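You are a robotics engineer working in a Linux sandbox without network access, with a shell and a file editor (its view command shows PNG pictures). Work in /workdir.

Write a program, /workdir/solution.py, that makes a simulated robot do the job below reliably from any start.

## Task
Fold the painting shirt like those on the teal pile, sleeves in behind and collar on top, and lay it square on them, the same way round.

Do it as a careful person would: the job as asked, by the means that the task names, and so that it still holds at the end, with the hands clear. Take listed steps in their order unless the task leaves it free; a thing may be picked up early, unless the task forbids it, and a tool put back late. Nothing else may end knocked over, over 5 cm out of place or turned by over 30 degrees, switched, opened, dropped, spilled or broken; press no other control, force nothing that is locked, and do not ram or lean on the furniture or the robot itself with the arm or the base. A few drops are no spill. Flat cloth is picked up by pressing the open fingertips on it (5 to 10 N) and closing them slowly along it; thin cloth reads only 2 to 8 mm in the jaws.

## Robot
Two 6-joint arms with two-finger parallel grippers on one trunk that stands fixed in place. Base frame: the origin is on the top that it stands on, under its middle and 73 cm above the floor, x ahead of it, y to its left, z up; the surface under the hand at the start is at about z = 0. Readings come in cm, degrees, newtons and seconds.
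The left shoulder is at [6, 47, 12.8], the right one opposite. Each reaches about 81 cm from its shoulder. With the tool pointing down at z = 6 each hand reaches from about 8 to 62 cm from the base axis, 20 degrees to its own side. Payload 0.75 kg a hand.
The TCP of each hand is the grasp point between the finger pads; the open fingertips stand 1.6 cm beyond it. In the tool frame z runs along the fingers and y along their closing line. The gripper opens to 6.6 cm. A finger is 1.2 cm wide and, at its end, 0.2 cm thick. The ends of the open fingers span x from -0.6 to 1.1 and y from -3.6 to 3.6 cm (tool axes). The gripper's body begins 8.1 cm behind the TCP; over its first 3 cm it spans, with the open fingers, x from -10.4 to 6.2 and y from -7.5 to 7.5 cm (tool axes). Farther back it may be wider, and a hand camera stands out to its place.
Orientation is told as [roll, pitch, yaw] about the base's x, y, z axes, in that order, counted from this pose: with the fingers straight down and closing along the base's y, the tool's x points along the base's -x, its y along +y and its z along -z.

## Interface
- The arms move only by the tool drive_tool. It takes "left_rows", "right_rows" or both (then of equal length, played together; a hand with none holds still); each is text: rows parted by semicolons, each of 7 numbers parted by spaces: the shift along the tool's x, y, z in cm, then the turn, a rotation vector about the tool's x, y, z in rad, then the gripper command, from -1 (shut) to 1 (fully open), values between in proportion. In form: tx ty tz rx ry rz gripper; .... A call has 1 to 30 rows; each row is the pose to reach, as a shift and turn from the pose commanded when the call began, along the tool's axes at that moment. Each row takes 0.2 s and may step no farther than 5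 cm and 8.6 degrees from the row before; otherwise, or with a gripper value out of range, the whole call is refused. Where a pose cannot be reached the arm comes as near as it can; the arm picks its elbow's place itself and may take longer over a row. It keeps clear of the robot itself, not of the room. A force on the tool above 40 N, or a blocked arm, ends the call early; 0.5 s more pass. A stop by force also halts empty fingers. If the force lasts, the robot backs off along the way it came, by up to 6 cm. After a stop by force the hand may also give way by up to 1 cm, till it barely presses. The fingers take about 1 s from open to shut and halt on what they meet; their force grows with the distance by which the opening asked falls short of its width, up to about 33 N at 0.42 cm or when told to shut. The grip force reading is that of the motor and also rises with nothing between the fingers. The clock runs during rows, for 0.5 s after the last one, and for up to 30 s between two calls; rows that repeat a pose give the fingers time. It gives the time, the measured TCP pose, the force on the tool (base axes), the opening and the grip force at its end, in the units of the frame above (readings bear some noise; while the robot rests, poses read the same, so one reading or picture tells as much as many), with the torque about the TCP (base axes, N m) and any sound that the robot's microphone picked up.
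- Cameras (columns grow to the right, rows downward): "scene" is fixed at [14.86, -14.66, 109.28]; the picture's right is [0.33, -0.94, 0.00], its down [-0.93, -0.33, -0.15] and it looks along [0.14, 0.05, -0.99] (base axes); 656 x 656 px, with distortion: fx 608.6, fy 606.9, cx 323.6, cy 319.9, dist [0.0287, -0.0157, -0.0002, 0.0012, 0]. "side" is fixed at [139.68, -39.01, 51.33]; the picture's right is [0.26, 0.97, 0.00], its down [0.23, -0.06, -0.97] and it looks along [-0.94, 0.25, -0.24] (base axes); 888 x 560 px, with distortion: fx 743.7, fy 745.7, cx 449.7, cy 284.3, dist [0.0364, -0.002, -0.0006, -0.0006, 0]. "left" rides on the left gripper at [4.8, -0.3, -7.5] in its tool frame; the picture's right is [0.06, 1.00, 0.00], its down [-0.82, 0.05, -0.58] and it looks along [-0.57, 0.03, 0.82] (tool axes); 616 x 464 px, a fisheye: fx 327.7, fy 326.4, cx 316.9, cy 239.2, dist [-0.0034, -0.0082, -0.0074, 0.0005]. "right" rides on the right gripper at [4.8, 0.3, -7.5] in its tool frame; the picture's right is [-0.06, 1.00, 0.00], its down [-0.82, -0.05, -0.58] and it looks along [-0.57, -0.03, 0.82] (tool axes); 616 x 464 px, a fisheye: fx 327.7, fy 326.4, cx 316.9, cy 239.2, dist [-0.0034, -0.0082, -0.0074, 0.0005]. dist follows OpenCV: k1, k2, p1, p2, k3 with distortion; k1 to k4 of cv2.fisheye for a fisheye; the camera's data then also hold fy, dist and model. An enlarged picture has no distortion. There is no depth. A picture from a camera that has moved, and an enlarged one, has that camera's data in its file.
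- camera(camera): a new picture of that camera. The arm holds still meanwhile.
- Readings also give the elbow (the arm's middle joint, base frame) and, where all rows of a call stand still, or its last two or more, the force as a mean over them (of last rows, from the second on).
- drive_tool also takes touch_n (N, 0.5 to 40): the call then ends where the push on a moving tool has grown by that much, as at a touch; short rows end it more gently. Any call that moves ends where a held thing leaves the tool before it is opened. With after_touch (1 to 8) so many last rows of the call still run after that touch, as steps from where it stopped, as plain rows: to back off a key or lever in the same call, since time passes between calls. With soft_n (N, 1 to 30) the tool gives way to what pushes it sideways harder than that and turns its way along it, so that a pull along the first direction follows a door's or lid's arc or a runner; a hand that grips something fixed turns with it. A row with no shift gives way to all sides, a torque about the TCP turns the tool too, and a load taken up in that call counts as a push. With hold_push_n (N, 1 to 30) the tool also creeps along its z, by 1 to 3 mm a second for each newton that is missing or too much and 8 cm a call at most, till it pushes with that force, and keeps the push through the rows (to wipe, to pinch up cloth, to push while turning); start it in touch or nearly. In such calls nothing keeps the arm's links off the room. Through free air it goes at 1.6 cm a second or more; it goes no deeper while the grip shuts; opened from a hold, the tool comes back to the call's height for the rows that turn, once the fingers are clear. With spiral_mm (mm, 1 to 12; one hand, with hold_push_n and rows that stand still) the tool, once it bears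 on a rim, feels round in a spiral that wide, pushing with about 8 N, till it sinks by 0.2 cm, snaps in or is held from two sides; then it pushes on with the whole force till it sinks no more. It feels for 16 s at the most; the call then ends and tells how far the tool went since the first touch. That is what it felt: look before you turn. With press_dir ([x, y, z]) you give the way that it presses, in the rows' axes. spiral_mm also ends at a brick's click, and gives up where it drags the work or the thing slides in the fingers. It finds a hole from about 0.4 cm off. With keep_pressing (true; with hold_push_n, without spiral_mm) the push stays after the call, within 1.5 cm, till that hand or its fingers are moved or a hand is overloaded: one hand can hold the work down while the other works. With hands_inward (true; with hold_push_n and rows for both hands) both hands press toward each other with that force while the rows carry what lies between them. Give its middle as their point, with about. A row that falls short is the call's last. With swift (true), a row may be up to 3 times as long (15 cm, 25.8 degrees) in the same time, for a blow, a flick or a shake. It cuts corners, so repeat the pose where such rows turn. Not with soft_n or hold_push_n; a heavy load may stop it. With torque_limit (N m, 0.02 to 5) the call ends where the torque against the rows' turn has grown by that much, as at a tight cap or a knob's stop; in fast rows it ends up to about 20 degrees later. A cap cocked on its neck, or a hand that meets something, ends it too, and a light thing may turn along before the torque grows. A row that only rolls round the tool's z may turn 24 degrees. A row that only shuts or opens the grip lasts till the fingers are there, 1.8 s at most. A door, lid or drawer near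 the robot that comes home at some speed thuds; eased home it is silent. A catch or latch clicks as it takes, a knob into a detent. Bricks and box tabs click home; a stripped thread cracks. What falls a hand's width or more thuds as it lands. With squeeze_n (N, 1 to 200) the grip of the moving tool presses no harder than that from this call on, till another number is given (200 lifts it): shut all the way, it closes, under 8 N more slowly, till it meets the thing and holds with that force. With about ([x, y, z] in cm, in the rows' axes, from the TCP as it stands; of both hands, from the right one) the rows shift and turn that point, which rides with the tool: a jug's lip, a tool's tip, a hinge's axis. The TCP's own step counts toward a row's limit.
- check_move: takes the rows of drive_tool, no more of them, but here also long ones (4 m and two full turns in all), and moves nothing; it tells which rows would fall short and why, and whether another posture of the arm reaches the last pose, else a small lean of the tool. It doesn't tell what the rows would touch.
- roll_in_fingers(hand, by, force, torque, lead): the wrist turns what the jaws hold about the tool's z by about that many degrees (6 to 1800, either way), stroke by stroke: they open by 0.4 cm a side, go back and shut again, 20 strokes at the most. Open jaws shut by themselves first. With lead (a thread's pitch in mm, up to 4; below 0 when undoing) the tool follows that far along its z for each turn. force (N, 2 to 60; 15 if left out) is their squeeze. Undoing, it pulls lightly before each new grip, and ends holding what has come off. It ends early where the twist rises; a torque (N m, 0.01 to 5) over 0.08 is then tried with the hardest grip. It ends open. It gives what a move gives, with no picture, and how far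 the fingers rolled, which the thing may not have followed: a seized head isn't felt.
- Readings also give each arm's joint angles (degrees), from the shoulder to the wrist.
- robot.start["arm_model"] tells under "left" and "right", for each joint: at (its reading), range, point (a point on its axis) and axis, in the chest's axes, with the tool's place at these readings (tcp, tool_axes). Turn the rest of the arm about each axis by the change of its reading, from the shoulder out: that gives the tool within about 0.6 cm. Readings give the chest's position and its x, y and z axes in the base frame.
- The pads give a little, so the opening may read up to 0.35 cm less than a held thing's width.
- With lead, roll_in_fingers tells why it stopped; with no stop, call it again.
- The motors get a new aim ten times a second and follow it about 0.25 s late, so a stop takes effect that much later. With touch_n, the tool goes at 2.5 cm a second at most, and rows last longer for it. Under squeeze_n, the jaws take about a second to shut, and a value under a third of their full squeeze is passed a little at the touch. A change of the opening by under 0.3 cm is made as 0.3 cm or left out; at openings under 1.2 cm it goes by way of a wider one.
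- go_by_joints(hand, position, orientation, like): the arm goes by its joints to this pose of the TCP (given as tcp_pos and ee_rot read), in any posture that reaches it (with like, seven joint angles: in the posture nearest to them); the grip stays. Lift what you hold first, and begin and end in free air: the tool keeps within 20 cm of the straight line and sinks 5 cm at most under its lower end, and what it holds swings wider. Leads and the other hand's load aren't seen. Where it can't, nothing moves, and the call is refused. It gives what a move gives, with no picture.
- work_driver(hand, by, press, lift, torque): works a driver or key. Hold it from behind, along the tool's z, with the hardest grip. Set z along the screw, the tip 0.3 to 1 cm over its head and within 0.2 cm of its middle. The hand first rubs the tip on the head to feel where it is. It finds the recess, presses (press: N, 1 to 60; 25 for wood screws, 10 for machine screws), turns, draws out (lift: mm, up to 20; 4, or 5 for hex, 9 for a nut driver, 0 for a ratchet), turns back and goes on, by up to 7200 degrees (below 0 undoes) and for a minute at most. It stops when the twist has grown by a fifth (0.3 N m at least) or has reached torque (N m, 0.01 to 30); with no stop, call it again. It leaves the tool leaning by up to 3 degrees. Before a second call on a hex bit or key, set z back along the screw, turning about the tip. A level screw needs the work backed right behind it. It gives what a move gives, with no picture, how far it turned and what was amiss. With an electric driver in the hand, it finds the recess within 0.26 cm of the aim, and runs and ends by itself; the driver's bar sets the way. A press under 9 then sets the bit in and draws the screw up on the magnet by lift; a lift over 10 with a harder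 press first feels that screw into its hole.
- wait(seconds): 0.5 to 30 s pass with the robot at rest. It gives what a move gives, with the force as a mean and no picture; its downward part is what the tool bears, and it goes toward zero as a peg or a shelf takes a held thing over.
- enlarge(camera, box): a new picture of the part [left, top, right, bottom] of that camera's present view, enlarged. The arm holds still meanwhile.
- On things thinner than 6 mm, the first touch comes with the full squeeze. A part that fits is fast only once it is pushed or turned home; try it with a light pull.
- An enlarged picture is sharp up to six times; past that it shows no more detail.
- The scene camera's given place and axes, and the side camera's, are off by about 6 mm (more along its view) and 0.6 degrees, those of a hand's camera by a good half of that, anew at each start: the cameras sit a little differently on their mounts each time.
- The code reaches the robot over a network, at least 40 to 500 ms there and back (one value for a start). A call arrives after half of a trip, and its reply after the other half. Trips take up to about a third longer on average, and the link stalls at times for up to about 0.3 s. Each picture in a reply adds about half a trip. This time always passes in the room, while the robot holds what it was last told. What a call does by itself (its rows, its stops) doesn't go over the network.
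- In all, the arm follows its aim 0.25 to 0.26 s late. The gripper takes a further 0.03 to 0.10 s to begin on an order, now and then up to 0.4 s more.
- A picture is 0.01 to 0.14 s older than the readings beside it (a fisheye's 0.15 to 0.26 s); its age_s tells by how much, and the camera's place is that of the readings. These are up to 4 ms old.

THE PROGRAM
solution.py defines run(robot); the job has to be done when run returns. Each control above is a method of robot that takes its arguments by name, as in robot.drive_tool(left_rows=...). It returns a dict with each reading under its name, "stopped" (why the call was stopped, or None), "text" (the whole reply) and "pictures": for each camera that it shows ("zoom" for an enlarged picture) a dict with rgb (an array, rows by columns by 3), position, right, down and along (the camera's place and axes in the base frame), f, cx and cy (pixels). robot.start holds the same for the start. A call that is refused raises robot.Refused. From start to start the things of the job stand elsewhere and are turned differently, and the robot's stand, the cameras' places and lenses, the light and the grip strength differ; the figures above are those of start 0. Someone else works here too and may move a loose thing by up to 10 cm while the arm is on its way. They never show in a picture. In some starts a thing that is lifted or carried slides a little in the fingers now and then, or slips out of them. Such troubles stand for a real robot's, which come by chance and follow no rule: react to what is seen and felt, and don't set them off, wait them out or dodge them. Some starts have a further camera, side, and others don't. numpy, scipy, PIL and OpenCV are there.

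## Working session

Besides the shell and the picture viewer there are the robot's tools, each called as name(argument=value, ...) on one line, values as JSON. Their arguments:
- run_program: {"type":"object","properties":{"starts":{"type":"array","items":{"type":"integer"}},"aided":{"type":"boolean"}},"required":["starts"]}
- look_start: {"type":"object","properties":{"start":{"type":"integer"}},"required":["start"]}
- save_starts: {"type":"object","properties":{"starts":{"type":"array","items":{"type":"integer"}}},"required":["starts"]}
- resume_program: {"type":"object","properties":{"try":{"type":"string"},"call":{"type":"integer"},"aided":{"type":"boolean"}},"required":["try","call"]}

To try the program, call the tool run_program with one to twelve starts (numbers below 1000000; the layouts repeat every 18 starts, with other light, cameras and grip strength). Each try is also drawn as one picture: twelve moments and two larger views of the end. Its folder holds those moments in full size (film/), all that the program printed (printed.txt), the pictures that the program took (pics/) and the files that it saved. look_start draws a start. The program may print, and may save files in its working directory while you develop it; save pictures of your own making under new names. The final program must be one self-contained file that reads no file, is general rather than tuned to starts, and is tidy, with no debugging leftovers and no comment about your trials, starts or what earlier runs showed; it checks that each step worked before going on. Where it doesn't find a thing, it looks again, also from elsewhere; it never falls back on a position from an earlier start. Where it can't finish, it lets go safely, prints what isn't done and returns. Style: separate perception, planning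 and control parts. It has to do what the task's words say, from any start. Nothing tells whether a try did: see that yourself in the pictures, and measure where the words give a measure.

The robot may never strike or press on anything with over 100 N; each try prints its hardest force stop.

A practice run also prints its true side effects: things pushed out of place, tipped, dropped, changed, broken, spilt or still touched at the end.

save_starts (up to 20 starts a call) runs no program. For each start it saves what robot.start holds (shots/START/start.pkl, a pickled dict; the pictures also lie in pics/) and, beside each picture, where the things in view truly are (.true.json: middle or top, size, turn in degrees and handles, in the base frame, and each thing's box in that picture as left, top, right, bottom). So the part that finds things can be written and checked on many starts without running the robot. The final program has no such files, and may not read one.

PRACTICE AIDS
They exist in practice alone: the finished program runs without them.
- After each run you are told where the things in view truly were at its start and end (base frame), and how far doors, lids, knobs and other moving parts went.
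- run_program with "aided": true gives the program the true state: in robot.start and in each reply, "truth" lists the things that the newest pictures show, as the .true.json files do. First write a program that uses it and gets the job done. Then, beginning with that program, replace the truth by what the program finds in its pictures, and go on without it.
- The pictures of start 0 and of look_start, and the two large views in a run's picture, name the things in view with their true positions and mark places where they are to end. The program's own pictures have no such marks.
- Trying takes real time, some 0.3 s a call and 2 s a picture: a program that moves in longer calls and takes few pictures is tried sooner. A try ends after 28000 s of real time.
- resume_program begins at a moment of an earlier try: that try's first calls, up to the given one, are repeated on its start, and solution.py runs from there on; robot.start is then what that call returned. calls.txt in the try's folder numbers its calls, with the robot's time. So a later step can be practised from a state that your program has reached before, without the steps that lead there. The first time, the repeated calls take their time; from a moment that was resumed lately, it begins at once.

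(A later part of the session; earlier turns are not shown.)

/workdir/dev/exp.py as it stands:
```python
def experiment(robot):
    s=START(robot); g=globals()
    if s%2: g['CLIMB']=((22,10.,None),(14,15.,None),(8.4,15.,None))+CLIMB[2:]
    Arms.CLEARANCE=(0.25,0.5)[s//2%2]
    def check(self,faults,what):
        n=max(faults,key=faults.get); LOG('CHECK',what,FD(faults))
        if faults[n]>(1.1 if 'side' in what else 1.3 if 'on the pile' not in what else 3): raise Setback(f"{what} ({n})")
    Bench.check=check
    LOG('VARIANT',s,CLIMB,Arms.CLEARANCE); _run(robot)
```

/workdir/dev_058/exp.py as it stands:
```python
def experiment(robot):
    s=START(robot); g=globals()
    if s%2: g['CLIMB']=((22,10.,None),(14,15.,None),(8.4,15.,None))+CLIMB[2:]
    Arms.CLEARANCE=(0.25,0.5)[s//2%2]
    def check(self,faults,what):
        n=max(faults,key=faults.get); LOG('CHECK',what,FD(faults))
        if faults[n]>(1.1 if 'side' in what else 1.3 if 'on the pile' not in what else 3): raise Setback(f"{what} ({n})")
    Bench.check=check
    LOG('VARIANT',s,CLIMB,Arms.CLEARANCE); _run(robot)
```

```bash
cd /workdir; ls; wc -l dev/s[0-9]_*.py dev/dbg.py dev/exp.py; cat dev/s1_head.py
```

```text
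__pycache__
dev
dev_050
dev_052
dev_055
dev_057
dev_058
pics
runs
shots
solution.py
start0
    74 dev/s1_head.py
   616 dev/s2_see.py
   381 dev/s3_control.py
   529 dev/s4_plan.py
   454 dev/s5_job.py
   117 dev/dbg.py
     9 dev/exp.py
  2180 total
"""Spread a crumpled shirt, fold it like those on the pile and lay it on them.

Lengths are in cm and angles in degrees, in the base frame, unless said otherwise.
"""
import re
from dataclasses import dataclass

import cv2
import numpy as np
from scipy import ndimage, optimize
from scipy.spatial.transform import Rotation

HANDS = ("left", "right")
SIDE = {"left": 1.0, "right": -1.0}


class Setback(Exception):
    """A step did not work; the shirt has to be looked at again."""


class Missed(Setback):
    """The jaws shut on nothing."""


def unit(vector):
    vector = np.asarray(vector, float)
    return vector / max(np.linalg.norm(vector), 1e-9)


def direction(angle):
    return np.array([np.cos(np.radians(angle)), np.sin(np.radians(angle))])


def bearing(vector):
    return np.degrees(np.arctan2(vector[1], vector[0]))


def wrapped(angle, period=360.0):
    return (angle + period / 2) % period - period / 2


def at_height(point, z):
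    return np.array([point[0], point[1], z], float)


def turn_matrix(rotation_vector):
    return Rotation.from_rotvec(rotation_vector).as_matrix()


@dataclass(frozen=True)
class Place:
    """Where a flat thing lies: a point on it, and the way from its collar toward its other end."""
    origin: np.ndarray
    heading: float

    @property
    def axes(self):
        return np.array([direction(self.heading), direction(self.heading + 90.0)])

    def point(self, ahead, left=0.0):
        return self.points([ahead, left])

    def points(self, local):
        return self.origin + np.asarray(local, float) @ self.axes

    def local(self, points):
        return (np.asarray(points, float) - self.origin) @ self.axes.T

    def moved_like(self, before, after):
        """This place after the rigid motion that takes before to after."""
        return Place(after.points(before.local(self.origin)), self.heading + after.heading - before.heading)

    def differs(self, other):
        return np.linalg.norm(self.origin - other.origin), abs(wrapped(self.heading - other.heading))
```

```bash
cd /workdir; cat dev/s5_job.py | head -520
```

```text
# ---------------------------------------------------------------------------
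# Control: looking
# ---------------------------------------------------------------------------

class Eyes:
    """Takes top views with the scene camera, and with the hands' cameras where that one doesn't see."""

    SEARCH = ((30.0, -20.0), (32.0, 45.0), (30.0, 15.0), (12.0, -15.0), (12.0, 18.0))

    def __init__(self, robot, arms):
        self.robot, self.arms = robot, arms
        self.error = np.zeros(6)

    def picture(self, camera):
        return self.robot.camera(camera=camera)["pictures"][camera]

    def calibrate(self):
        self.arms.park()
        self.error = mounting_error(self.picture("scene"))

    def glance(self, z):
        return TopView.of(adjusted(self.picture("scene"), self.error), z)

    def from_above(self, z):
        self.arms.park()
        return self.glance(z)

    def from_hand(self, view, target, z):
        """The view with its gaps around the target filled in by the nearer hand's camera."""
        hand = "left" if target[1] > 8.0 else "right"
        pose = viewing_pose(hand, target)
        if pose is None:
            return view
        self.arms.go(hand, pose)
        self.arms.set_jaws([hand], FULL_OPENING)
        camera = self.picture(hand)
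        self.arms.park()
        return view.filled_in(TopView.of(matched(camera, view, z), z))

    def shirt(self, pile, z=0.5):
        """A view that shows the whole shirt, and its mask."""
        view, search = self.from_above(z), iter(self.SEARCH)
        for _ in range(2):
            while view.shirt(pile) is None:
                target = next(search, None)
                if target is None:
                    raise Setback("the shirt is nowhere to be seen")
                view = self.from_hand(view, target, z)
            gap = view.cut_off(view.shirt(pile))
            if len(gap) < 12:
                break
            view = self.from_hand(view, gap.mean(axis=0), z)
        return view, view.shirt(pile)

    def aim_at(self, poses, mask, z):
        """Lets the cameras of the hands, which are close over the poses, tell where the cloth's edge is."""
        for hand, pose in poses.items():
            self.arms.register(hand, edge_shift(self.picture(hand), mask, pose.tip[:2], z))

    def whole_stack(self):
        """A view of the pile with the shirt on it, and the mask of the ground that they cover."""
        view, mask = self.shirt(None, STACK_TOP)
        return view, footprint(mask, np.asarray(self.robot.start["pictures"]["scene"]["position"]), STACK_TOP)

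    def stack(self, near=None, z=PILE_TOP):
        """The place of the topmost folded shirt, or None."""
        view = self.from_above(z)
        for target in ([] if near is None else [near.origin]) + [self.SEARCH[1], self.SEARCH[2], None]:
            place = find_stack(view, near)
            if target is None or (place is not None and whole_flower(view, place)):
                return place
            view = self.from_hand(view, target if place is None else place.origin, z)


# ---------------------------------------------------------------------------
# The job
# ---------------------------------------------------------------------------

class Bench:
    """The arms, the eyes and what is known of the things, with the steps that all stages of the job share."""

    def __init__(self, robot):
        self.arms = Arms(robot)
        self.eyes = Eyes(robot, self.arms)
        self.pile = None
        self.laid = False
        self.patience = 1.0

    def get_ready(self):
        self.eyes.calibrate()
        self.pile = self.eyes.stack()
        if self.pile is None:
            raise Setback("the pile is nowhere to be seen")

    def check(self, faults, what):
        name = max(faults, key=faults.get)
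        if faults[name] > self.patience:
            raise Setback(f"{what} ({name})")

    def look(self, z=0.5):
        """A view and the shirt's mask in it; the pile is sought anew if it isn't where it was."""
        view, mask = self.eyes.shirt(self.pile, z)
        if pile_moved(view, self.pile):
            self.pile = self.eyes.stack(self.pile) or self.pile
            view, mask = self.eyes.shirt(self.pile, z)
        return view, mask

    def packet(self):
        """The folded shirt on the table and its mask, provided that it is neat."""
        view, mask = self.look(1.5)
        packet = fit_packet(view, mask)
        if packet is None:
            raise Setback("the flower isn't on top")
        self.check(packet.faults, "the folded shirt isn't neat")
        return packet, mask

    def pinch(self, pinches, mask, z=0.3, least=0.15):
        """Takes hold, after a close look at the mask's edge if there is a mask."""
        poses = {hand: pinch.pose for hand, pinch in pinches.items()}
        self.arms.hover(poses, self.arms.LOOK_HEIGHT)
        if mask is not None:
            self.eyes.aim_at(poses, mask, z)
        return self.arms.pinch(pinches, least)

    def drag(self, plan, mask):
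        hand, pinch, path = plan
        self.laid = False
        self.pinch({hand: pinch}, mask)
        self.arms.follow({hand: path})
        self.arms.release({hand: unit(path[-1].tip[:2] - path[-2].tip[:2])}, opening=4.0, rise=10.0)

    def retried(self, step, *arguments):
        """Does the step, anew if the cloth doesn't stay in the jaws."""
        for _ in range(3):
            try:
                return step(*arguments)
            except Missed as miss:
                print(f"Once more: {miss}")
                self.let_go()
        raise Setback("the jaws don't hold the cloth")

    def let_go(self):
        """Sets down whatever is held and lifts the open hands."""
        for step in (self.set_down, self.lift_off):
            try:
                step()
            except Setback as setback:
                print(f"While letting go: {setback}")

    def set_down(self):
        """Lowers cloth that hangs from the hands, drawing it out on the table."""
        held = [hand for hand in HANDS if self.arms.holds(hand) and self.arms.pose(hand).tip[2] > 14.0]
        if len(held) == 1:
            self.lift_off([OTHER[held[0]]])
            self.arms.park([OTHER[held[0]]])
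        if held:
            self.arms.follow(setting_down_paths({hand: self.arms.pose(hand) for hand in held}))

    def lift_off(self, hands=HANDS):
        self.arms.set_jaws(hands, 4.0, 2)
        low = [hand for hand in hands if self.arms.aim[hand].tip[2] < 13.0]
        if low:
            self.arms.move({hand: self.arms.aim[hand].shifted([0, 0, 9.0]) for hand in low}, step=2.5)


class Spreader:
    """Gets the shirt to lie open and face down, with its collar toward the robot."""

    MOVES = 20
    MIDDLE = np.array([30.0, -3.0])

    def __init__(self, bench):
        self.bench, self.arms = bench, bench.arms
        self.tried = set()
        self.searches = 0
        self.collar = None

    def run(self):
        """Returns the open shirt's place."""
        setbacks = 0
        for _ in range(self.MOVES):
            sprawl, self.collar = survey(*self.bench.look(), self.bench.laid, self.collar), None
            if sprawl.lengthwise and not sprawl.face_up and max(sprawl.faults.values()) < self.bench.patience:
                return sprawl.spread.place
            try:
                (self.reposition if setbacks % 3 == 2 else self.improve)(sprawl)
                setbacks = 0
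            except Setback as setback:
                print(f"Spreading anew: {setback}")
                self.bench.let_go()
                setbacks += 1
        raise Setback("the shirt doesn't lie open")

    def improve(self, sprawl):
        if sprawl.neckline is None:
            self.seek_collar(sprawl.mask)
        elif sprawl.lengthwise and sprawl.face_up:
            self.turn_round(sprawl)
        elif not (sprawl.lengthwise and self.smooth(sprawl)):
            self.lay_out(*shoulder_pinches(sprawl.neckline, sprawl.reaches), sprawl.mask)
            self.bench.laid = True

    def seek_collar(self, mask):
        """Drags the heap by a tip, or every third time shakes it out by two, to bring out the shoulders."""
        rounds, turn = divmod(self.searches, 3)
        self.searches += 1
        if turn < 2:
            self.bench.drag(draw_apart_plan(mask, rounds % 3), mask)
        else:
            self.lay_out(*tip_pinches(mask, rounds % 3), mask)

    def reposition(self, sprawl):
        """Takes the shirt to where the hands get a better hold of it."""
        if sprawl.lengthwise:
            self.arms.slide(slide_paths(sprawl.spread, Place(np.array([10.5, 0.0]), 0.0), ()))
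        else:
            self.bench.drag(shift_plan(sprawl.mask, self.MIDDLE - GRID[sprawl.mask].mean(axis=0)), sprawl.mask)

    def smooth(self, sprawl):
        """Tries the next remedy for what lies on or under the body; returns whether there was one to try."""
        remedy = next((remedy for remedy in remedies(sprawl) if remedy not in self.tried), None)
        self.tried.add(remedy)
        if remedy == "brush":
            self.arms.stroke(brush_paths(sprawl.spread.place))
        elif remedy == "collar":
            self.arms.slide(trailing_paths(sprawl.spread.place))
        elif remedy is not None:
            self.arms.slide(slide_paths(sprawl.spread, Place(np.array([7.0, -9.0 * SIDE[remedy]]), 0.0), ()))
        return remedy is not None

    def lift(self, pinches, holds, mask):
        """Hangs the shirt from both hands; returns the line along which there is room to lay it."""
        grips = self.bench.pinch(pinches, mask, least=0.205)
        self.bench.laid, self.tried = False, set()
        middle = laying_line(self.bench.pile)
        self.arms.follow({hand: [hand_pose(hand, at_height(grips[hand].tip, 8.0), grips[hand].yaw, grips[hand].lean)]
                          + path for hand, path in lay_paths(holds, middle, LIFT).items()})
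        self.arms.check_grips(HANDS)
        return middle

    def lay_out(self, pinches, holds, mask):
        middle = self.lift(pinches, holds, mask)
        self.arms.follow(lay_paths(holds, middle, SWING + LANDING), step=3.0)
        self.arms.release({hand: [-3.0, 2.4 * SIDE[hand]] for hand in HANDS}, opening=2.6)

    def turn_round(self, sprawl):
        pinches, holds = shoulder_pinches(sprawl.neckline, sprawl.reaches)
        self.lift(pinches, holds, sprawl.mask)
        self.arms.follow(half_turn_paths(holds), step=3.0)
        self.arms.release({hand: [0.0, -2.0] for hand in HANDS}, opening=2.6)
        self.collar = TURNED_COLLAR


class Folder:
    """Folds the open shirt: one side in, the other side in, and the collar over to the hem."""

    def __init__(self, bench):
        self.bench, self.arms = bench, bench.arms

    def run(self, place):
        place = self.bench.retried(self.fold_side, place, "left", ())
        place = self.bench.retried(self.fold_side, place, "right", (1,))
        self.bench.retried(self.fold_in_half, place)

    def locate(self, heading, folded):
        spread = fit_shirt(*self.bench.look(), (heading - 12.0, heading + 12.0), folded)
        for side in folded:
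            self.bench.check(side_fold_faults(spread, side), "the first side isn't folded well")
        return spread

    def held_place(self, goal, folded):
        """Where the shirt has got to in a pull; it trails the hands by the slack that its sleeve had."""
        view = self.bench.eyes.glance(0.5)
        mask = view.cloth & polygon_mask(goal.points([(-5.0, -30.0), (-5.0, 30.0), (50.0, 22.0), (50.0, -22.0)]))
        place = fit_shirt(view, mask & (outside(self.bench.pile, PILE_HALF, GRID) > 2.2), (goal.heading,), folded).place
        return place if np.all(np.less(place.differs(goal), (7.0, 12.0))) else goal

    def fold_side(self, place, own, folded):
        """Folds the own hand's side in, given which sides are folded already; returns the shirt's new place."""
        spread, start, goal = self.locate(place.heading, folded), working_place(own, 9.0), folding_place(own)
        for _ in range(2):
            if max(np.linalg.norm(spread.place.point(ahead) - start.point(ahead)) for ahead in (0.0, HEM_GRIP)) > 3.0:
                self.arms.slide(slide_paths(spread, start, folded))
                spread = self.locate(start.heading, folded)
        grips = self.bench.pinch(side_pinches(spread, own), spread.mask, 0.5)
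        paths = pull_paths(spread.place, goal, grips)
        self.arms.carry(paths, step=2.0)
        place = self.held_place(goal, folded)
        self.arms.carry(side_fold_paths(place, own, {hand: path[-1] for hand, path in paths.items()}), step=2.5)
        self.arms.release({own: [0.0, -2.0 * SIDE[own]] @ place.axes,
                           OTHER[own]: [0.0, -HEM_STROKE * SIDE[own]] @ place.axes})
        return place

    def fold_in_half(self, place):
        strip = fit_strip(Spread(place, self.bench.look()[1]))
        self.bench.check(strip_faults(strip), "the sides aren't folded well")
        grips = self.bench.pinch(collar_pinches(strip), strip.mask, least=0.28)
        self.arms.carry(raising_paths(grips), step=2.5)
        raised = Spread(strip.place, self.bench.eyes.glance(0.5).cloth & grown(strip.mask, 2.0))
        drawn_back = np.clip(max(strip.length(), HEM[0] - 0.6) - raised.length(), 0.0, 0.7 * COLLAR_RAISE)
        self.arms.carry(half_fold_paths(strip, grips, drawn_back), step=2.5)
        self.arms.release({hand: 3.0 * direction(strip.place.heading + 0.7 * COLLAR_SLANT * SIDE[hand]) for hand in HANDS})


class Stacker:
    """Gets the folded shirt onto the pile, which only one hand reaches where it stands.

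    The shirt would come apart if it hung from the hands. So it is turned round on the table, the pile is slid up
    to it, both hands draw it onto the pile, and the pile is slid back to its place.
    """

    def __init__(self, bench):
        self.bench, self.arms, self.eyes = bench, bench.arms, bench.eyes
        self.home = None
        self.on_pile = None

    def run(self):
        packet, mask = self.turn_packet()
        self.dock_pile(packet, mask)
        self.lay_on_pile()

    def undo(self):
        """Takes the shirt off the pile and slides the pile back, as far as these have been moved."""
        if self.on_pile is not None:
            self.bench.retried(self.bench.drag, pull_off_plan(self.on_pile, self.bench.pile), None)
            self.on_pile = None
        self.return_pile()

    def turn_packet(self):
        for _ in range(4):
            packet, mask = self.bench.packet()
            if towed(packet):
                return packet, mask
            try:
                grip = self.bench.pinch({"right": tow_pinch(packet)}, mask, 1.5, 0.25)["right"]
                path, out = tow_path(packet, grip)
                self.bench.laid = False
                self.arms.arrive({"right": path}, step=2.5)
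                self.arms.release_edge(["right"], out)
            except Setback as setback:
                print(f"Turning anew: {setback}")
                self.bench.let_go()
        raise Setback("the folded shirt can't be turned round")

    def slide_pile(self, goals, arrived, find, cloth=()):
        """Pushes the pile till it has arrived; find tells where it is, given where it should be."""
        bounds = np.maximum([DOCK_FARTHEST, 42.0], self.home.origin + 1.5)
        run_up = PUSH_RUN_UP
        for _ in range(10):
            if arrived(self.bench.pile):
                return
            pushes = plan_pushes(self.bench.pile, goals, bounds, cloth)
            if pushes is None:
                raise Setback("there is no way to slide the pile")
            push = pushes[0].first_part()
            try:
                self.arms.sweep(*push.path(run_up))
                self.bench.pile, run_up = find(push.place()) or push.place(), PUSH_RUN_UP
            except Setback as setback:
                print(f"Pushing anew: {setback}")
                self.bench.let_go()
                self.bench.pile, run_up = find(push.place(0.5)) or self.bench.pile, run_up + 2.0
        raise Setback("the pile doesn't go where it is pushed")

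    def dock_pile(self, packet, mask):
        self.bench.pile = self.eyes.stack(self.bench.pile) or self.bench.pile
        self.home = self.home or self.bench.pile
        self.slide_pile(dock_goals(packet), lambda pile: docked(pile, packet), self.eyes.stack, outline(mask)[::4])

    def climb(self, packet, grips):
        """Takes the fold up and along the pile; toward the end, the flower shows by how much the way is off."""
        goal = pile = self.bench.pile
        flower, to_go = packet.place.local(packet.flower.origin), -pile.local(packet.place.origin)[0]
        poses = {hand: grip.shifted([0, 0, 1.8]) for hand, grip in grips.items()}
        self.arms.move(poses, step=2.0)
        for short, z, flower_z in (stage for stage in CLIMB if stage[0] < max(to_go, 1.0)):
            poses = climb_poses(packet, grips, goal, short, z)
            self.arms.move(poses, step=2.0)
            if flower_z is not None:
                miss = flower_miss(self.eyes.glance(flower_z), pile.points(flower - [short + FLOWER_LAG, 0.0]))
                goal = Place(goal.origin + miss, goal.heading)
        self.arms.move(self.arms.settle(poses))

    def draw_on(self, packet, mask):
        """Draws the folded shirt onto the pile by the ends of its fold; returns whether it went all the way."""
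        pile = self.bench.pile
        try:
            grips = self.bench.pinch(corner_pinches(packet, pile), mask, 1.5, 0.25)
            self.climb(packet, grips)
            self.arms.release_edge(HANDS, direction(pile.heading))
        except Setback as setback:
            print(f"Drawing anew: {setback}")
            if any(map(self.arms.holds, HANDS)):
                self.arms.move({hand: lowered(self.arms.aim[hand], pile) for hand in HANDS}, step=2.0)
            self.bench.let_go()
            return False
        return True

    def lay_on_pile(self):
        pile = self.bench.pile
        for _ in range(4):
            packet, mask = (self.on_pile, None) if self.on_pile else self.bench.packet()
            arrived = self.draw_on(packet, mask)
            view, mask = self.eyes.whole_stack()
            self.on_pile = followed(packet, view, pile)
            if self.on_pile is None:
                self.on_pile = Packet(pile, PILE_HALF, None, {})
                raise Setback("the shirt has come apart on the pile")
            if outside(pile, PILE_HALF, self.on_pile.place.point(packet.half[0])) > 3.0 and not arrived:
                self.on_pile = None
            if arrived:
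                self.bench.check(stack_faults(view, mask, packet), "the shirt doesn't lie neatly on the pile")
                return
        raise Setback("the shirt can't be drawn onto the pile")

    def whole_stack(self, near):
        return fit_box(self.eyes.whole_stack()[1], near.heading).place

    def return_pile(self):
        if self.home is not None:
            find = self.whole_stack if self.on_pile else self.eyes.stack
            self.bench.pile = find(self.bench.pile) or self.bench.pile
            self.slide_pile(goals_near(self.home), lambda place: np.all(np.less(place.differs(self.home), (2.6, 15.0))),
                            find, () if self.on_pile else outline(self.bench.look()[1])[::4])


def fold_and_stack(bench, attempts=6):
    bench.get_ready()
    stacker = Stacker(bench)
    for attempt in range(attempts):
        bench.patience = 1.0 + 0.05 * attempt
        try:
            stacker.undo()
            Folder(bench).run(Spreader(bench).run())
            stacker.run()
            break
        except Setback as setback:
            print(f"This attempt has failed: {setback}")
            bench.let_go()
    else:
        print("Not done: the shirt doesn't lie neatly folded on its pile.")
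    stacker.return_pile()
    bench.arms.park()


def run(robot):
    bench = Bench(robot)
    try:
        fold_and_stack(bench)
    except Setback as setback:
        print(f"Not done: {setback}.")
        bench.let_go()
```

```bash
cd /workdir; cat dev/s3_control.py
```

```text
# ---------------------------------------------------------------------------
# Control: arm geometry
# ---------------------------------------------------------------------------

SHOULDER = {hand: np.array([6.0, 47.0 * SIDE[hand], 12.8]) for hand in HANDS}
TOOL_DOWN = np.diag([-1.0, 1.0, -1.0])
WRIST_TO_TCP = 20.0
WRIST_REACH = 57.0
WRIST_ROLL = 163.0
FINGERTIP = 1.6
FULL_OPENING = 6.6
ARM_LENGTH = 60.6
COLUMN_CLEARANCE = 19.0
MAST_CLEARANCE = 14.0
LONGEST_ROW = 4.9
PARKED = {"left": (29.0, 56.0, 31.0), "right": (30.0, -48.0, 28.0)}
EXTRA_LEANS = np.array([(x, y) for x in range(-90, 91, 2) for y in range(-90, 91, 2) if np.hypot(x, y) <= 90], float)


@dataclass
class Pose:
    position: np.ndarray
    axes: np.ndarray

    def shifted(self, shift):
        return Pose(self.position + np.asarray(shift, float), self.axes)

    def toward(self, other, share):
        turn = Rotation.from_matrix(self.axes.T @ other.axes).as_rotvec()
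        return Pose(self.position + share * (other.position - self.position),
                    self.axes @ turn_matrix(share * turn))

    def angle_to(self, other):
        return np.degrees(Rotation.from_matrix(self.axes.T @ other.axes).magnitude())

    @property
    def tip(self):
        return self.position + FINGERTIP * self.axes[:, 2]

    @property
    def yaw(self):
        """The turn about the vertical that remains once the lean is taken out."""
        upright = Rotation.align_vectors([[0, 0, -1.0]], [self.axes[:, 2]])[0].as_matrix() @ self.axes
        return bearing(-upright[:2, 0])

    @property
    def lean(self):
        return np.degrees(np.arccos(np.clip(-self.axes[2, 2], -1.0, 1.0))) * unit(self.axes[:2, 2])


def outward(hand, point):
    return unit(np.asarray(point, float)[:2] - SHOULDER[hand][:2])


def tool_pose(tip, yaw, lean=(0.0, 0.0)):
    """The pose with the fingertips at tip, closing across yaw, and pointing lean degrees off straight down."""
    axes = turn_matrix(np.radians([lean[1], -lean[0], 0.0])) @ turn_matrix([0, 0, np.radians(yaw)]) @ TOOL_DOWN
    return Pose(np.asarray(tip, float) - FINGERTIP * axes[:, 2], axes)


def pointing(leans):
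    """The direction of the fingers for each lean."""
    angle = np.radians(np.linalg.norm(leans, axis=-1, keepdims=True))
    return np.concatenate([np.radians(leans) * np.sinc(angle / np.pi), -np.cos(angle)], axis=-1)


def within_reach(hand, tip, fingers, spare=0.0):
    """For each finger direction, whether the wrist is neither too far out, too near the robot nor bent too far."""
    wrist = np.asarray(tip, float) - (WRIST_TO_TCP + FINGERTIP) * fingers
    arm = wrist - SHOULDER[hand]
    length, span = np.linalg.norm(arm, axis=1), np.linalg.norm(arm[:, :2], axis=1)
    aside = SIDE[hand] * wrist[:, 1]
    clear = wrist[:, 0] > 17.8 - 0.25 * aside
    slope = np.arctan2(span, arm[:, 2]) + np.arccos(np.minimum(length / ARM_LENGTH, 1.0))
    bend = np.sin(slope) * np.sum(arm[:, :2] * fingers[:, :2], axis=1) / span + np.cos(slope) * fingers[:, 2]
    body = (np.asarray(tip, float) - 11.0 * fingers)[:, :2]
    clear &= np.linalg.norm(body - SHOULDER[hand][:2], axis=1) > COLUMN_CLEARANCE
    clear &= np.linalg.norm(body, axis=1) > MAST_CLEARANCE
    return clear & (length > 16.0) & (length < WRIST_REACH - spare) & (bend > np.cos(np.radians(118.0)))


def leaning_pose(hand, tip, yaw, lean=(0.0, 0.0), level=False):
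    """tool_pose with the least further lean that the arm needs, or None; level keeps the fingertips equally high."""
    way = bearing(outward(hand, tip))
    yaw = way + np.clip(yaw - way if abs(yaw - way) < 215.0 else wrapped(yaw - way), -WRIST_ROLL, WRIST_ROLL)
    leans = np.asarray(lean, float) + EXTRA_LEANS
    cost = np.linalg.norm(EXTRA_LEANS, axis=1)
    if level:
        askew = np.abs(leans @ direction(yaw + 90.0))
        cost = np.where((askew < 12.0) & (np.linalg.norm(leans, axis=1) < 52.0), cost + 6.0 * askew, np.inf)
    cost[~within_reach(hand, tip, pointing(leans))] = np.inf
    best = np.argmin(cost)
    return tool_pose(tip, yaw, leans[best]) if np.isfinite(cost[best]) else None


def hand_pose(hand, tip, yaw, lean=(0.0, 0.0), level=False):
    pose = leaning_pose(hand, tip, yaw, lean, level)
    if pose is None:
        raise Setback(f"the {hand} hand can't reach {np.round(tip, 1)}")
    return pose


def arm_joints(hand, pose):
    """How far the shoulder and the elbow are bent, and how far out the wrist is."""
    arm = pose.position - WRIST_TO_TCP * pose.axes[:, 2] - SHOULDER[hand]
    half, span = np.arccos(min(np.linalg.norm(arm) / ARM_LENGTH, 1.0)), np.linalg.norm(arm[:2])
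    return np.degrees([np.arctan2(span, arm[2]) - half, 2.0 * half]), span


@dataclass(frozen=True)
class Slack:
    """Friction holds the shoulder and the elbow back while they lift, so the command has to lead the hand."""
    lifting: tuple = (0.0, 0.0)
    lead: tuple = (0.0, 0.0, 0.0)

    def after(self, hand, last, pose):
        (bends, span), radial = arm_joints(hand, pose), at_height(outward(hand, pose.position), 0.0)
        lifting = np.clip(self.lifting + (arm_joints(hand, last)[0] - bends) / 0.8, 0.0, 1.0)
        lags = np.radians([0.0156 * span - 0.6, -0.15] + lifting * [0.0414 * span + 0.6, 1.1])
        elbow = SHOULDER[hand] + ARM_LENGTH / 2 * np.dot(direction(bends[0]), [[0.0, 0.0, 1.0], radial])
        change = np.cross(np.cross(radial, [0.0, 0.0, 1.0]), lags @ (pose.position - [SHOULDER[hand], elbow])) - self.lead
        room = max(LONGEST_ROW - np.linalg.norm(pose.position - last.position), 0.0)
        return Slack(lifting, self.lead + unit(change) * min(np.linalg.norm(change), room))


def jaw_yaw(hand, point, closing, near=None):
    """The yaw, nearest to near or to the arm's own direction, at which the jaws close along the given line."""
    near = bearing(outward(hand, point)) if near is None else near
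    return near + wrapped(bearing(closing) + 90.0 - near, 180.0)


# ---------------------------------------------------------------------------
# Control: motion
# ---------------------------------------------------------------------------

class Arms:
    """Moves the hands along paths given in the base frame."""

    ROWS_PER_CALL = 30
    TURN_PER_ROW = 8.0
    LOOK_HEIGHT = 4.5
    CLEARANCE = 0.4
    RETRY_TILTS = (0.0, 7.0, -6.0)

    def __init__(self, robot):
        self.robot = robot
        self.reading = robot.start if "time" in robot.start else robot.wait(seconds=0.5)
        self.offset = {hand: np.zeros(3) for hand in HANDS}
        self.aim = {hand: self.pose(hand) for hand in HANDS}
        self.slack = {hand: Slack() for hand in HANDS}
        self.jaws = {hand: self.opening(hand) if self.opening(hand) > 1.5 else 0.0 for hand in HANDS}

    def pose(self, hand):
        turn = Rotation.from_euler("xyz", self.reading[f"{hand}_ee_rot"], degrees=True)
        return Pose(self.reading[f"{hand}_tcp_pos"] - self.offset[hand], turn.as_matrix() @ TOOL_DOWN)

    def register(self, hand, shift):
        """Notes by how much this hand's readings are off from the top view, where it now works."""
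        self.aim[hand] = self.aim[hand].shifted(self.offset[hand] - at_height(shift, 0.0))
        self.offset[hand] = at_height(shift, 0.0)

    def reachable(self, hand, pose):
        """The pose itself, or the same fingertips with the lean that the arm needs."""
        tip = pose.tip + self.offset[hand]
        if within_reach(hand, tip, pose.axes[None, :, 2], spare=-1.5)[0]:
            return pose
        leaning = leaning_pose(hand, tip, pose.yaw, pose.lean)
        return pose if leaning is None else leaning.shifted(-self.offset[hand])

    def opening(self, hand):
        return self.reading[f"{hand}_opening"]

    def order(self, control, **arguments):
        try:
            self.reading = control(**arguments)
        except self.robot.Refused as refusal:
            raise Setback(str(refusal)) from refusal

    def drive(self, steps, push=None, **options):
        """One call with a list of (pose, jaw opening) for each hand; returns how many of the rows were run.

        With push, the hands press straight down with that force meanwhile.
        """
        rows, slacks = {}, {}
        if push is not None:
            down = unit(sum(self.aim[hand].axes.T @ [0.0, 0.0, -1.0] for hand in steps))
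            options.update(hold_push_n=push, press_dir=down.tolist())
        for hand, sequence in steps.items():
            last, slack = self.aim[hand], self.slack[hand]
            start, numbers, slacks[hand] = last.shifted(slack.lead), [], []
            for pose, jaws in sequence:
                slack, last = slack if "hold_push_n" in options else slack.after(hand, last, pose), pose
                slacks[hand].append(slack)
                numbers.append((*start.axes.T @ (pose.position + slack.lead - start.position),
                                *Rotation.from_matrix(start.axes.T @ pose.axes).as_rotvec(),
                                2.0 * jaws / FULL_OPENING - 1.0))
            rows[f"{hand}_rows"] = "; ".join(" ".join(f"{value:.4f}" for value in row) for row in numbers)
        self.order(self.robot.drive_tool, **rows, **options)
        short = re.search(r"(\w+) hand out of reach.*?row (\d+)", self.reading["text"])
        done = int(short[2]) if short else len(next(iter(steps.values())))
        for hand, sequence in steps.items():
            (self.aim[hand], self.jaws[hand]), self.slack[hand] = sequence[done - 1], slacks[hand][done - 1]
            if self.reading["stopped"] or (short and short[1] == hand):
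                self.aim[hand], self.slack[hand] = self.pose(hand), Slack()
        return done

    def subdivided(self, stops, step):
        """The stops, each a pose for every hand, with as many more between them as rows of that length need."""
        last, rows = self.aim, []
        for stop in stops:
            count = int(np.ceil(max(max(np.linalg.norm(pose.position - last[hand].position) / step,
                                        last[hand].angle_to(pose) / self.TURN_PER_ROW, 1.0)
                                    for hand, pose in stop.items()) - 1e-6))
            rows += [{hand: last[hand].toward(pose, (k + 1) / count) for hand, pose in stop.items()}
                     for k in range(count)]
            last = stop
        return rows

    def follow(self, paths, step=4.0, jaws=None, **options):
        """Runs through equally long lists of poses, one list a hand, at about step cm a row."""
        stops = self.subdivided([dict(zip(paths, poses)) for poses in zip(*paths.values())], step)
        stops = [{hand: self.reachable(hand, pose) for hand, pose in stop.items()} for stop in stops]
        shortfalls = 0
        while stops:
            stops = self.subdivided(stops, min(step + 1.5, LONGEST_ROW))
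            rows = stops[:self.ROWS_PER_CALL]
            done = self.drive({hand: [(row[hand], self.jaws[hand] if jaws is None else jaws) for row in rows]
                               for hand in paths}, **options)
            shortfalls += done < len(rows)
            if self.reading["stopped"] or shortfalls > 6:
                raise Setback(self.reading["stopped"] or "the way is out of reach")
            stops = stops[done:]

    def move(self, poses, **options):
        self.follow({hand: [pose] for hand, pose in poses.items()}, **options)

    def set_jaws(self, hands, opening, rows=1, **options):
        self.drive({hand: [(self.aim[hand], self.jaws[hand] + (opening - self.jaws[hand]) * (k + 1) / rows)
                           for k in range(rows)] for hand in hands}, **options)

    def settle(self, poses):
        """Takes out what the soft joints leave of the way, sideways; returns the poses to ask for."""
        return {hand: pose.shifted(0.8 * (pose.position - self.pose(hand).position) * [1, 1, 0])
                for hand, pose in poses.items()}

    def arrive(self, paths, **options):
        """Follows the paths and then makes up for what the hands have fallen short by."""
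        self.follow(paths, **options)
        self.move(self.settle({hand: path[-1] for hand, path in paths.items()}))

    def carry(self, paths, **options):
        """Takes cloth along the paths; if a hand loses it, both go back the way they came."""
        paths = {hand: [self.aim[hand]] + path for hand, path in paths.items()}
        try:
            self.arrive({hand: path[1:] for hand, path in paths.items()}, **options)
            self.check_grips(paths)
        except Setback as setback:
            passed = np.argmin(sum(np.linalg.norm([pose.position - self.aim[hand].position for pose in path], axis=1)
                                   for hand, path in paths.items()))
            self.follow({hand: path[passed:0:-1] + [path[0].shifted([0, 0, 1.0])] for hand, path in paths.items()},
                        **options)
            raise Missed(str(setback)) from setback

    def take_hold(self, hand, pinch, push=8.0):
        """Presses the open fingertips on the cloth and shuts them along it; returns where they took hold."""
        sweep = at_height(-pinch.out * pinch.opening / 2, 0.0)
        self.drive({hand: [(self.aim[hand], pinch.opening)] * 8}, push)
        grip = Pose(self.pose(hand).position + sweep, pinch.pose.axes)
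        done = self.drive({hand: [(self.aim[hand].shifted(share * sweep), pinch.opening * (1 - share))
                                  for share in (0.25, 0.5, 0.75, 1.0)]}, push)
        if done < 4 or self.reading["stopped"]:
            self.set_jaws([hand], 0.0, 2)
        else:
            self.aim[hand] = self.aim[hand].shifted([0, 0, self.pose(hand).position[2] - self.aim[hand].position[2]])
        return grip

    def pinch(self, pinches, least):
        """Takes hold with each hand, anew with the jaws tilted while they hold less than that much cloth."""
        grips = {}
        for tilt in self.RETRY_TILTS:
            rest = {hand: pinch.tilted(tilt) for hand, pinch in pinches.items() if hand not in grips}
            poses = {hand: pinch.pose for hand, pinch in rest.items()}
            self.move({hand: pose.shifted([0, 0, 3.0]) for hand, pose in poses.items()}, step=1.5,
                      jaws=max(pinch.opening for pinch in rest.values()))
            self.move({hand: pose.shifted([0, 0, 1.8]) for hand, pose in self.settle(poses).items()}, step=1.5)
            for hand, pinch in rest.items():
                grip = self.take_hold(hand, pinch)
                if self.holds(hand) and self.opening(hand) > least:
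                    grips[hand] = grip
                else:
                    self.drive({hand: [(self.aim[hand].shifted(at_height(pinch.out * opening / 2, 0.3)), opening)
                                       for opening in (1.5, 3.0)]})
            if len(grips) == len(pinches):
                return grips
        raise Missed("the jaws took too little cloth")

    def slide(self, paths, jaws=1.5, push=4.0):
        """Presses the fingertips on the cloth at the paths' first poses and takes it along them."""
        self.hover({hand: path[0] for hand, path in paths.items()}, 1.2, jaws)
        self.set_jaws(paths, jaws, 6, hold_push_n=push)
        self.drive({hand: [(pose.shifted([0, 0, 1.2]), jaws) for pose in path[1:]] for hand, path in paths.items()},
                   hold_push_n=push)
        self.move({hand: self.aim[hand].shifted([0, 0, 8.0]) for hand in paths}, step=2.5)

    def stroke(self, paths, jaws=5.0, push=1.5):
        """Draws the fingertips lightly over the cloth along the paths."""
        self.hover({hand: path[0] for hand, path in paths.items()}, 1.2, jaws)
        self.drive({hand: [(self.aim[hand], jaws)] * 6 for hand in paths}, push)
        self.drive({hand: [(pose.shifted([0, 0, 1.2]), jaws) for pose in path[1:]] for hand, path in paths.items()}, push)
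        self.move({hand: self.aim[hand].shifted([0, 0, 8.0]) for hand in paths}, step=2.5)

    def sweep(self, hand, path):
        """Takes the open fingertips along the path just clear of the table, which they feel for at its start."""
        self.hover({hand: path[0]}, 1.0)
        self.drive({hand: [(self.aim[hand], FULL_OPENING)] * 9}, 3.0)
        height = self.pose(hand).tip[2]
        if height > 2.0:
            raise Setback("the fingertips have come down on something")
        self.move({hand: path[0].shifted([0, 0, 11.0])})
        if height > -0.5:
            path = [pose.shifted([0, 0, height + self.CLEARANCE - pose.tip[2]]) for pose in path]
        self.hover({hand: path[0]}, 0.0)
        self.follow({hand: path[1:]}, step=1.2)
        self.move({hand: path[-1].shifted([0, 0, 13.0])})

    def holds(self, hand):
        return self.jaws[hand] == 0.0 and 0.07 < self.opening(hand) < 2.0

    def check_grips(self, hands):
        for hand in hands:
            if not self.holds(hand):
                raise Setback(f"the cloth has slipped out of the {hand} hand")

    def release(self, strokes, opening=2.2, rise=8.0):
        """Opens the jaws, strokes the pinched edge flat along the given shifts and lifts the hands."""
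        self.set_jaws(strokes, opening, 2)
        self.follow({hand: [hand_pose(hand, self.aim[hand].tip + at_height(stroke, up), self.aim[hand].yaw,
                                      self.aim[hand].lean) for up in (0.3, rise)]
                     for hand, stroke in strokes.items()}, step=2.0)

    def release_edge(self, hands, out):
        """Opens the jaws outward, so that the cloth stays where the inner fingertips have it, and lifts the hands."""
        self.drive({hand: [(self.aim[hand].shifted(at_height(out * opening / 2, 0.0)), opening)
                           for opening in (1.5, 3.0)] for hand in hands})
        self.follow({hand: [self.aim[hand].shifted(at_height(1.5 * out, up)) for up in (0.5, 9.0)] for hand in hands},
                    step=2.0)

    def go_by_joints(self, hand, pose):
        """Goes through free air, which also makes the commanded pose a known one again."""
        turn = Rotation.from_matrix(pose.axes @ TOOL_DOWN).as_euler("xyz", degrees=True)
        way = bearing(outward(hand, pose.position))
        posture = [-SIDE[hand] * way, 0.0, 0.0, 90.0, 0.0, 70.0, SIDE[hand] * wrapped(pose.yaw - way)]
        self.order(self.robot.go_by_joints, hand=hand, position=pose.position.tolist(), orientation=turn.tolist(),
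                   like=[float(angle) for angle in posture])
        self.aim[hand], self.slack[hand] = self.pose(hand) if self.reading["stopped"] else pose, Slack()

    def go(self, hand, pose):
        """Goes by the joints; where the robot finds no way, it first edges nearer in a straight line."""
        self.register(hand, (0.0, 0.0))
        for _ in range(3):
            try:
                return self.go_by_joints(hand, pose)
            except Setback:
                self.move({hand: self.aim[hand].shifted(0.35 * (pose.tip - self.aim[hand].tip) + [0.0, 0.0, 3.0])})
        return self.go_by_joints(hand, pose)

    def hover(self, poses, height, jaws=FULL_OPENING):
        """Brings the hands over the poses, well apart at first, and down to that height above them."""
        middle = np.mean([pose.tip for pose in poses.values()], axis=0)
        for hand, pose in sorted(poses.items(), key=lambda item: item[1].tip[0]):
            aside = np.clip(13.0 - np.linalg.norm(pose.tip - middle), 0.0, 6.0) * (len(poses) - 1) * SIDE[hand]
            self.go(hand, hand_pose(hand, pose.tip + [0.0, aside, 14.0], pose.yaw, pose.lean))
        self.follow({hand: [pose.shifted([0, 0, height + 5.0]), pose.shifted([0, 0, height])]
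                     for hand, pose in poses.items()}, step=3.0, jaws=jaws)

    def park(self, hands=HANDS):
        """Takes the hands out of the way; first the one that is farther out, as the other would run into it."""
        for hand in sorted(hands, key=lambda hand: -self.aim[hand].position[0]):
            pose = hand_pose(hand, PARKED[hand], 0.0)
            if np.linalg.norm(self.aim[hand].position - pose.position) > 0.1:
                self.go(hand, pose)
```

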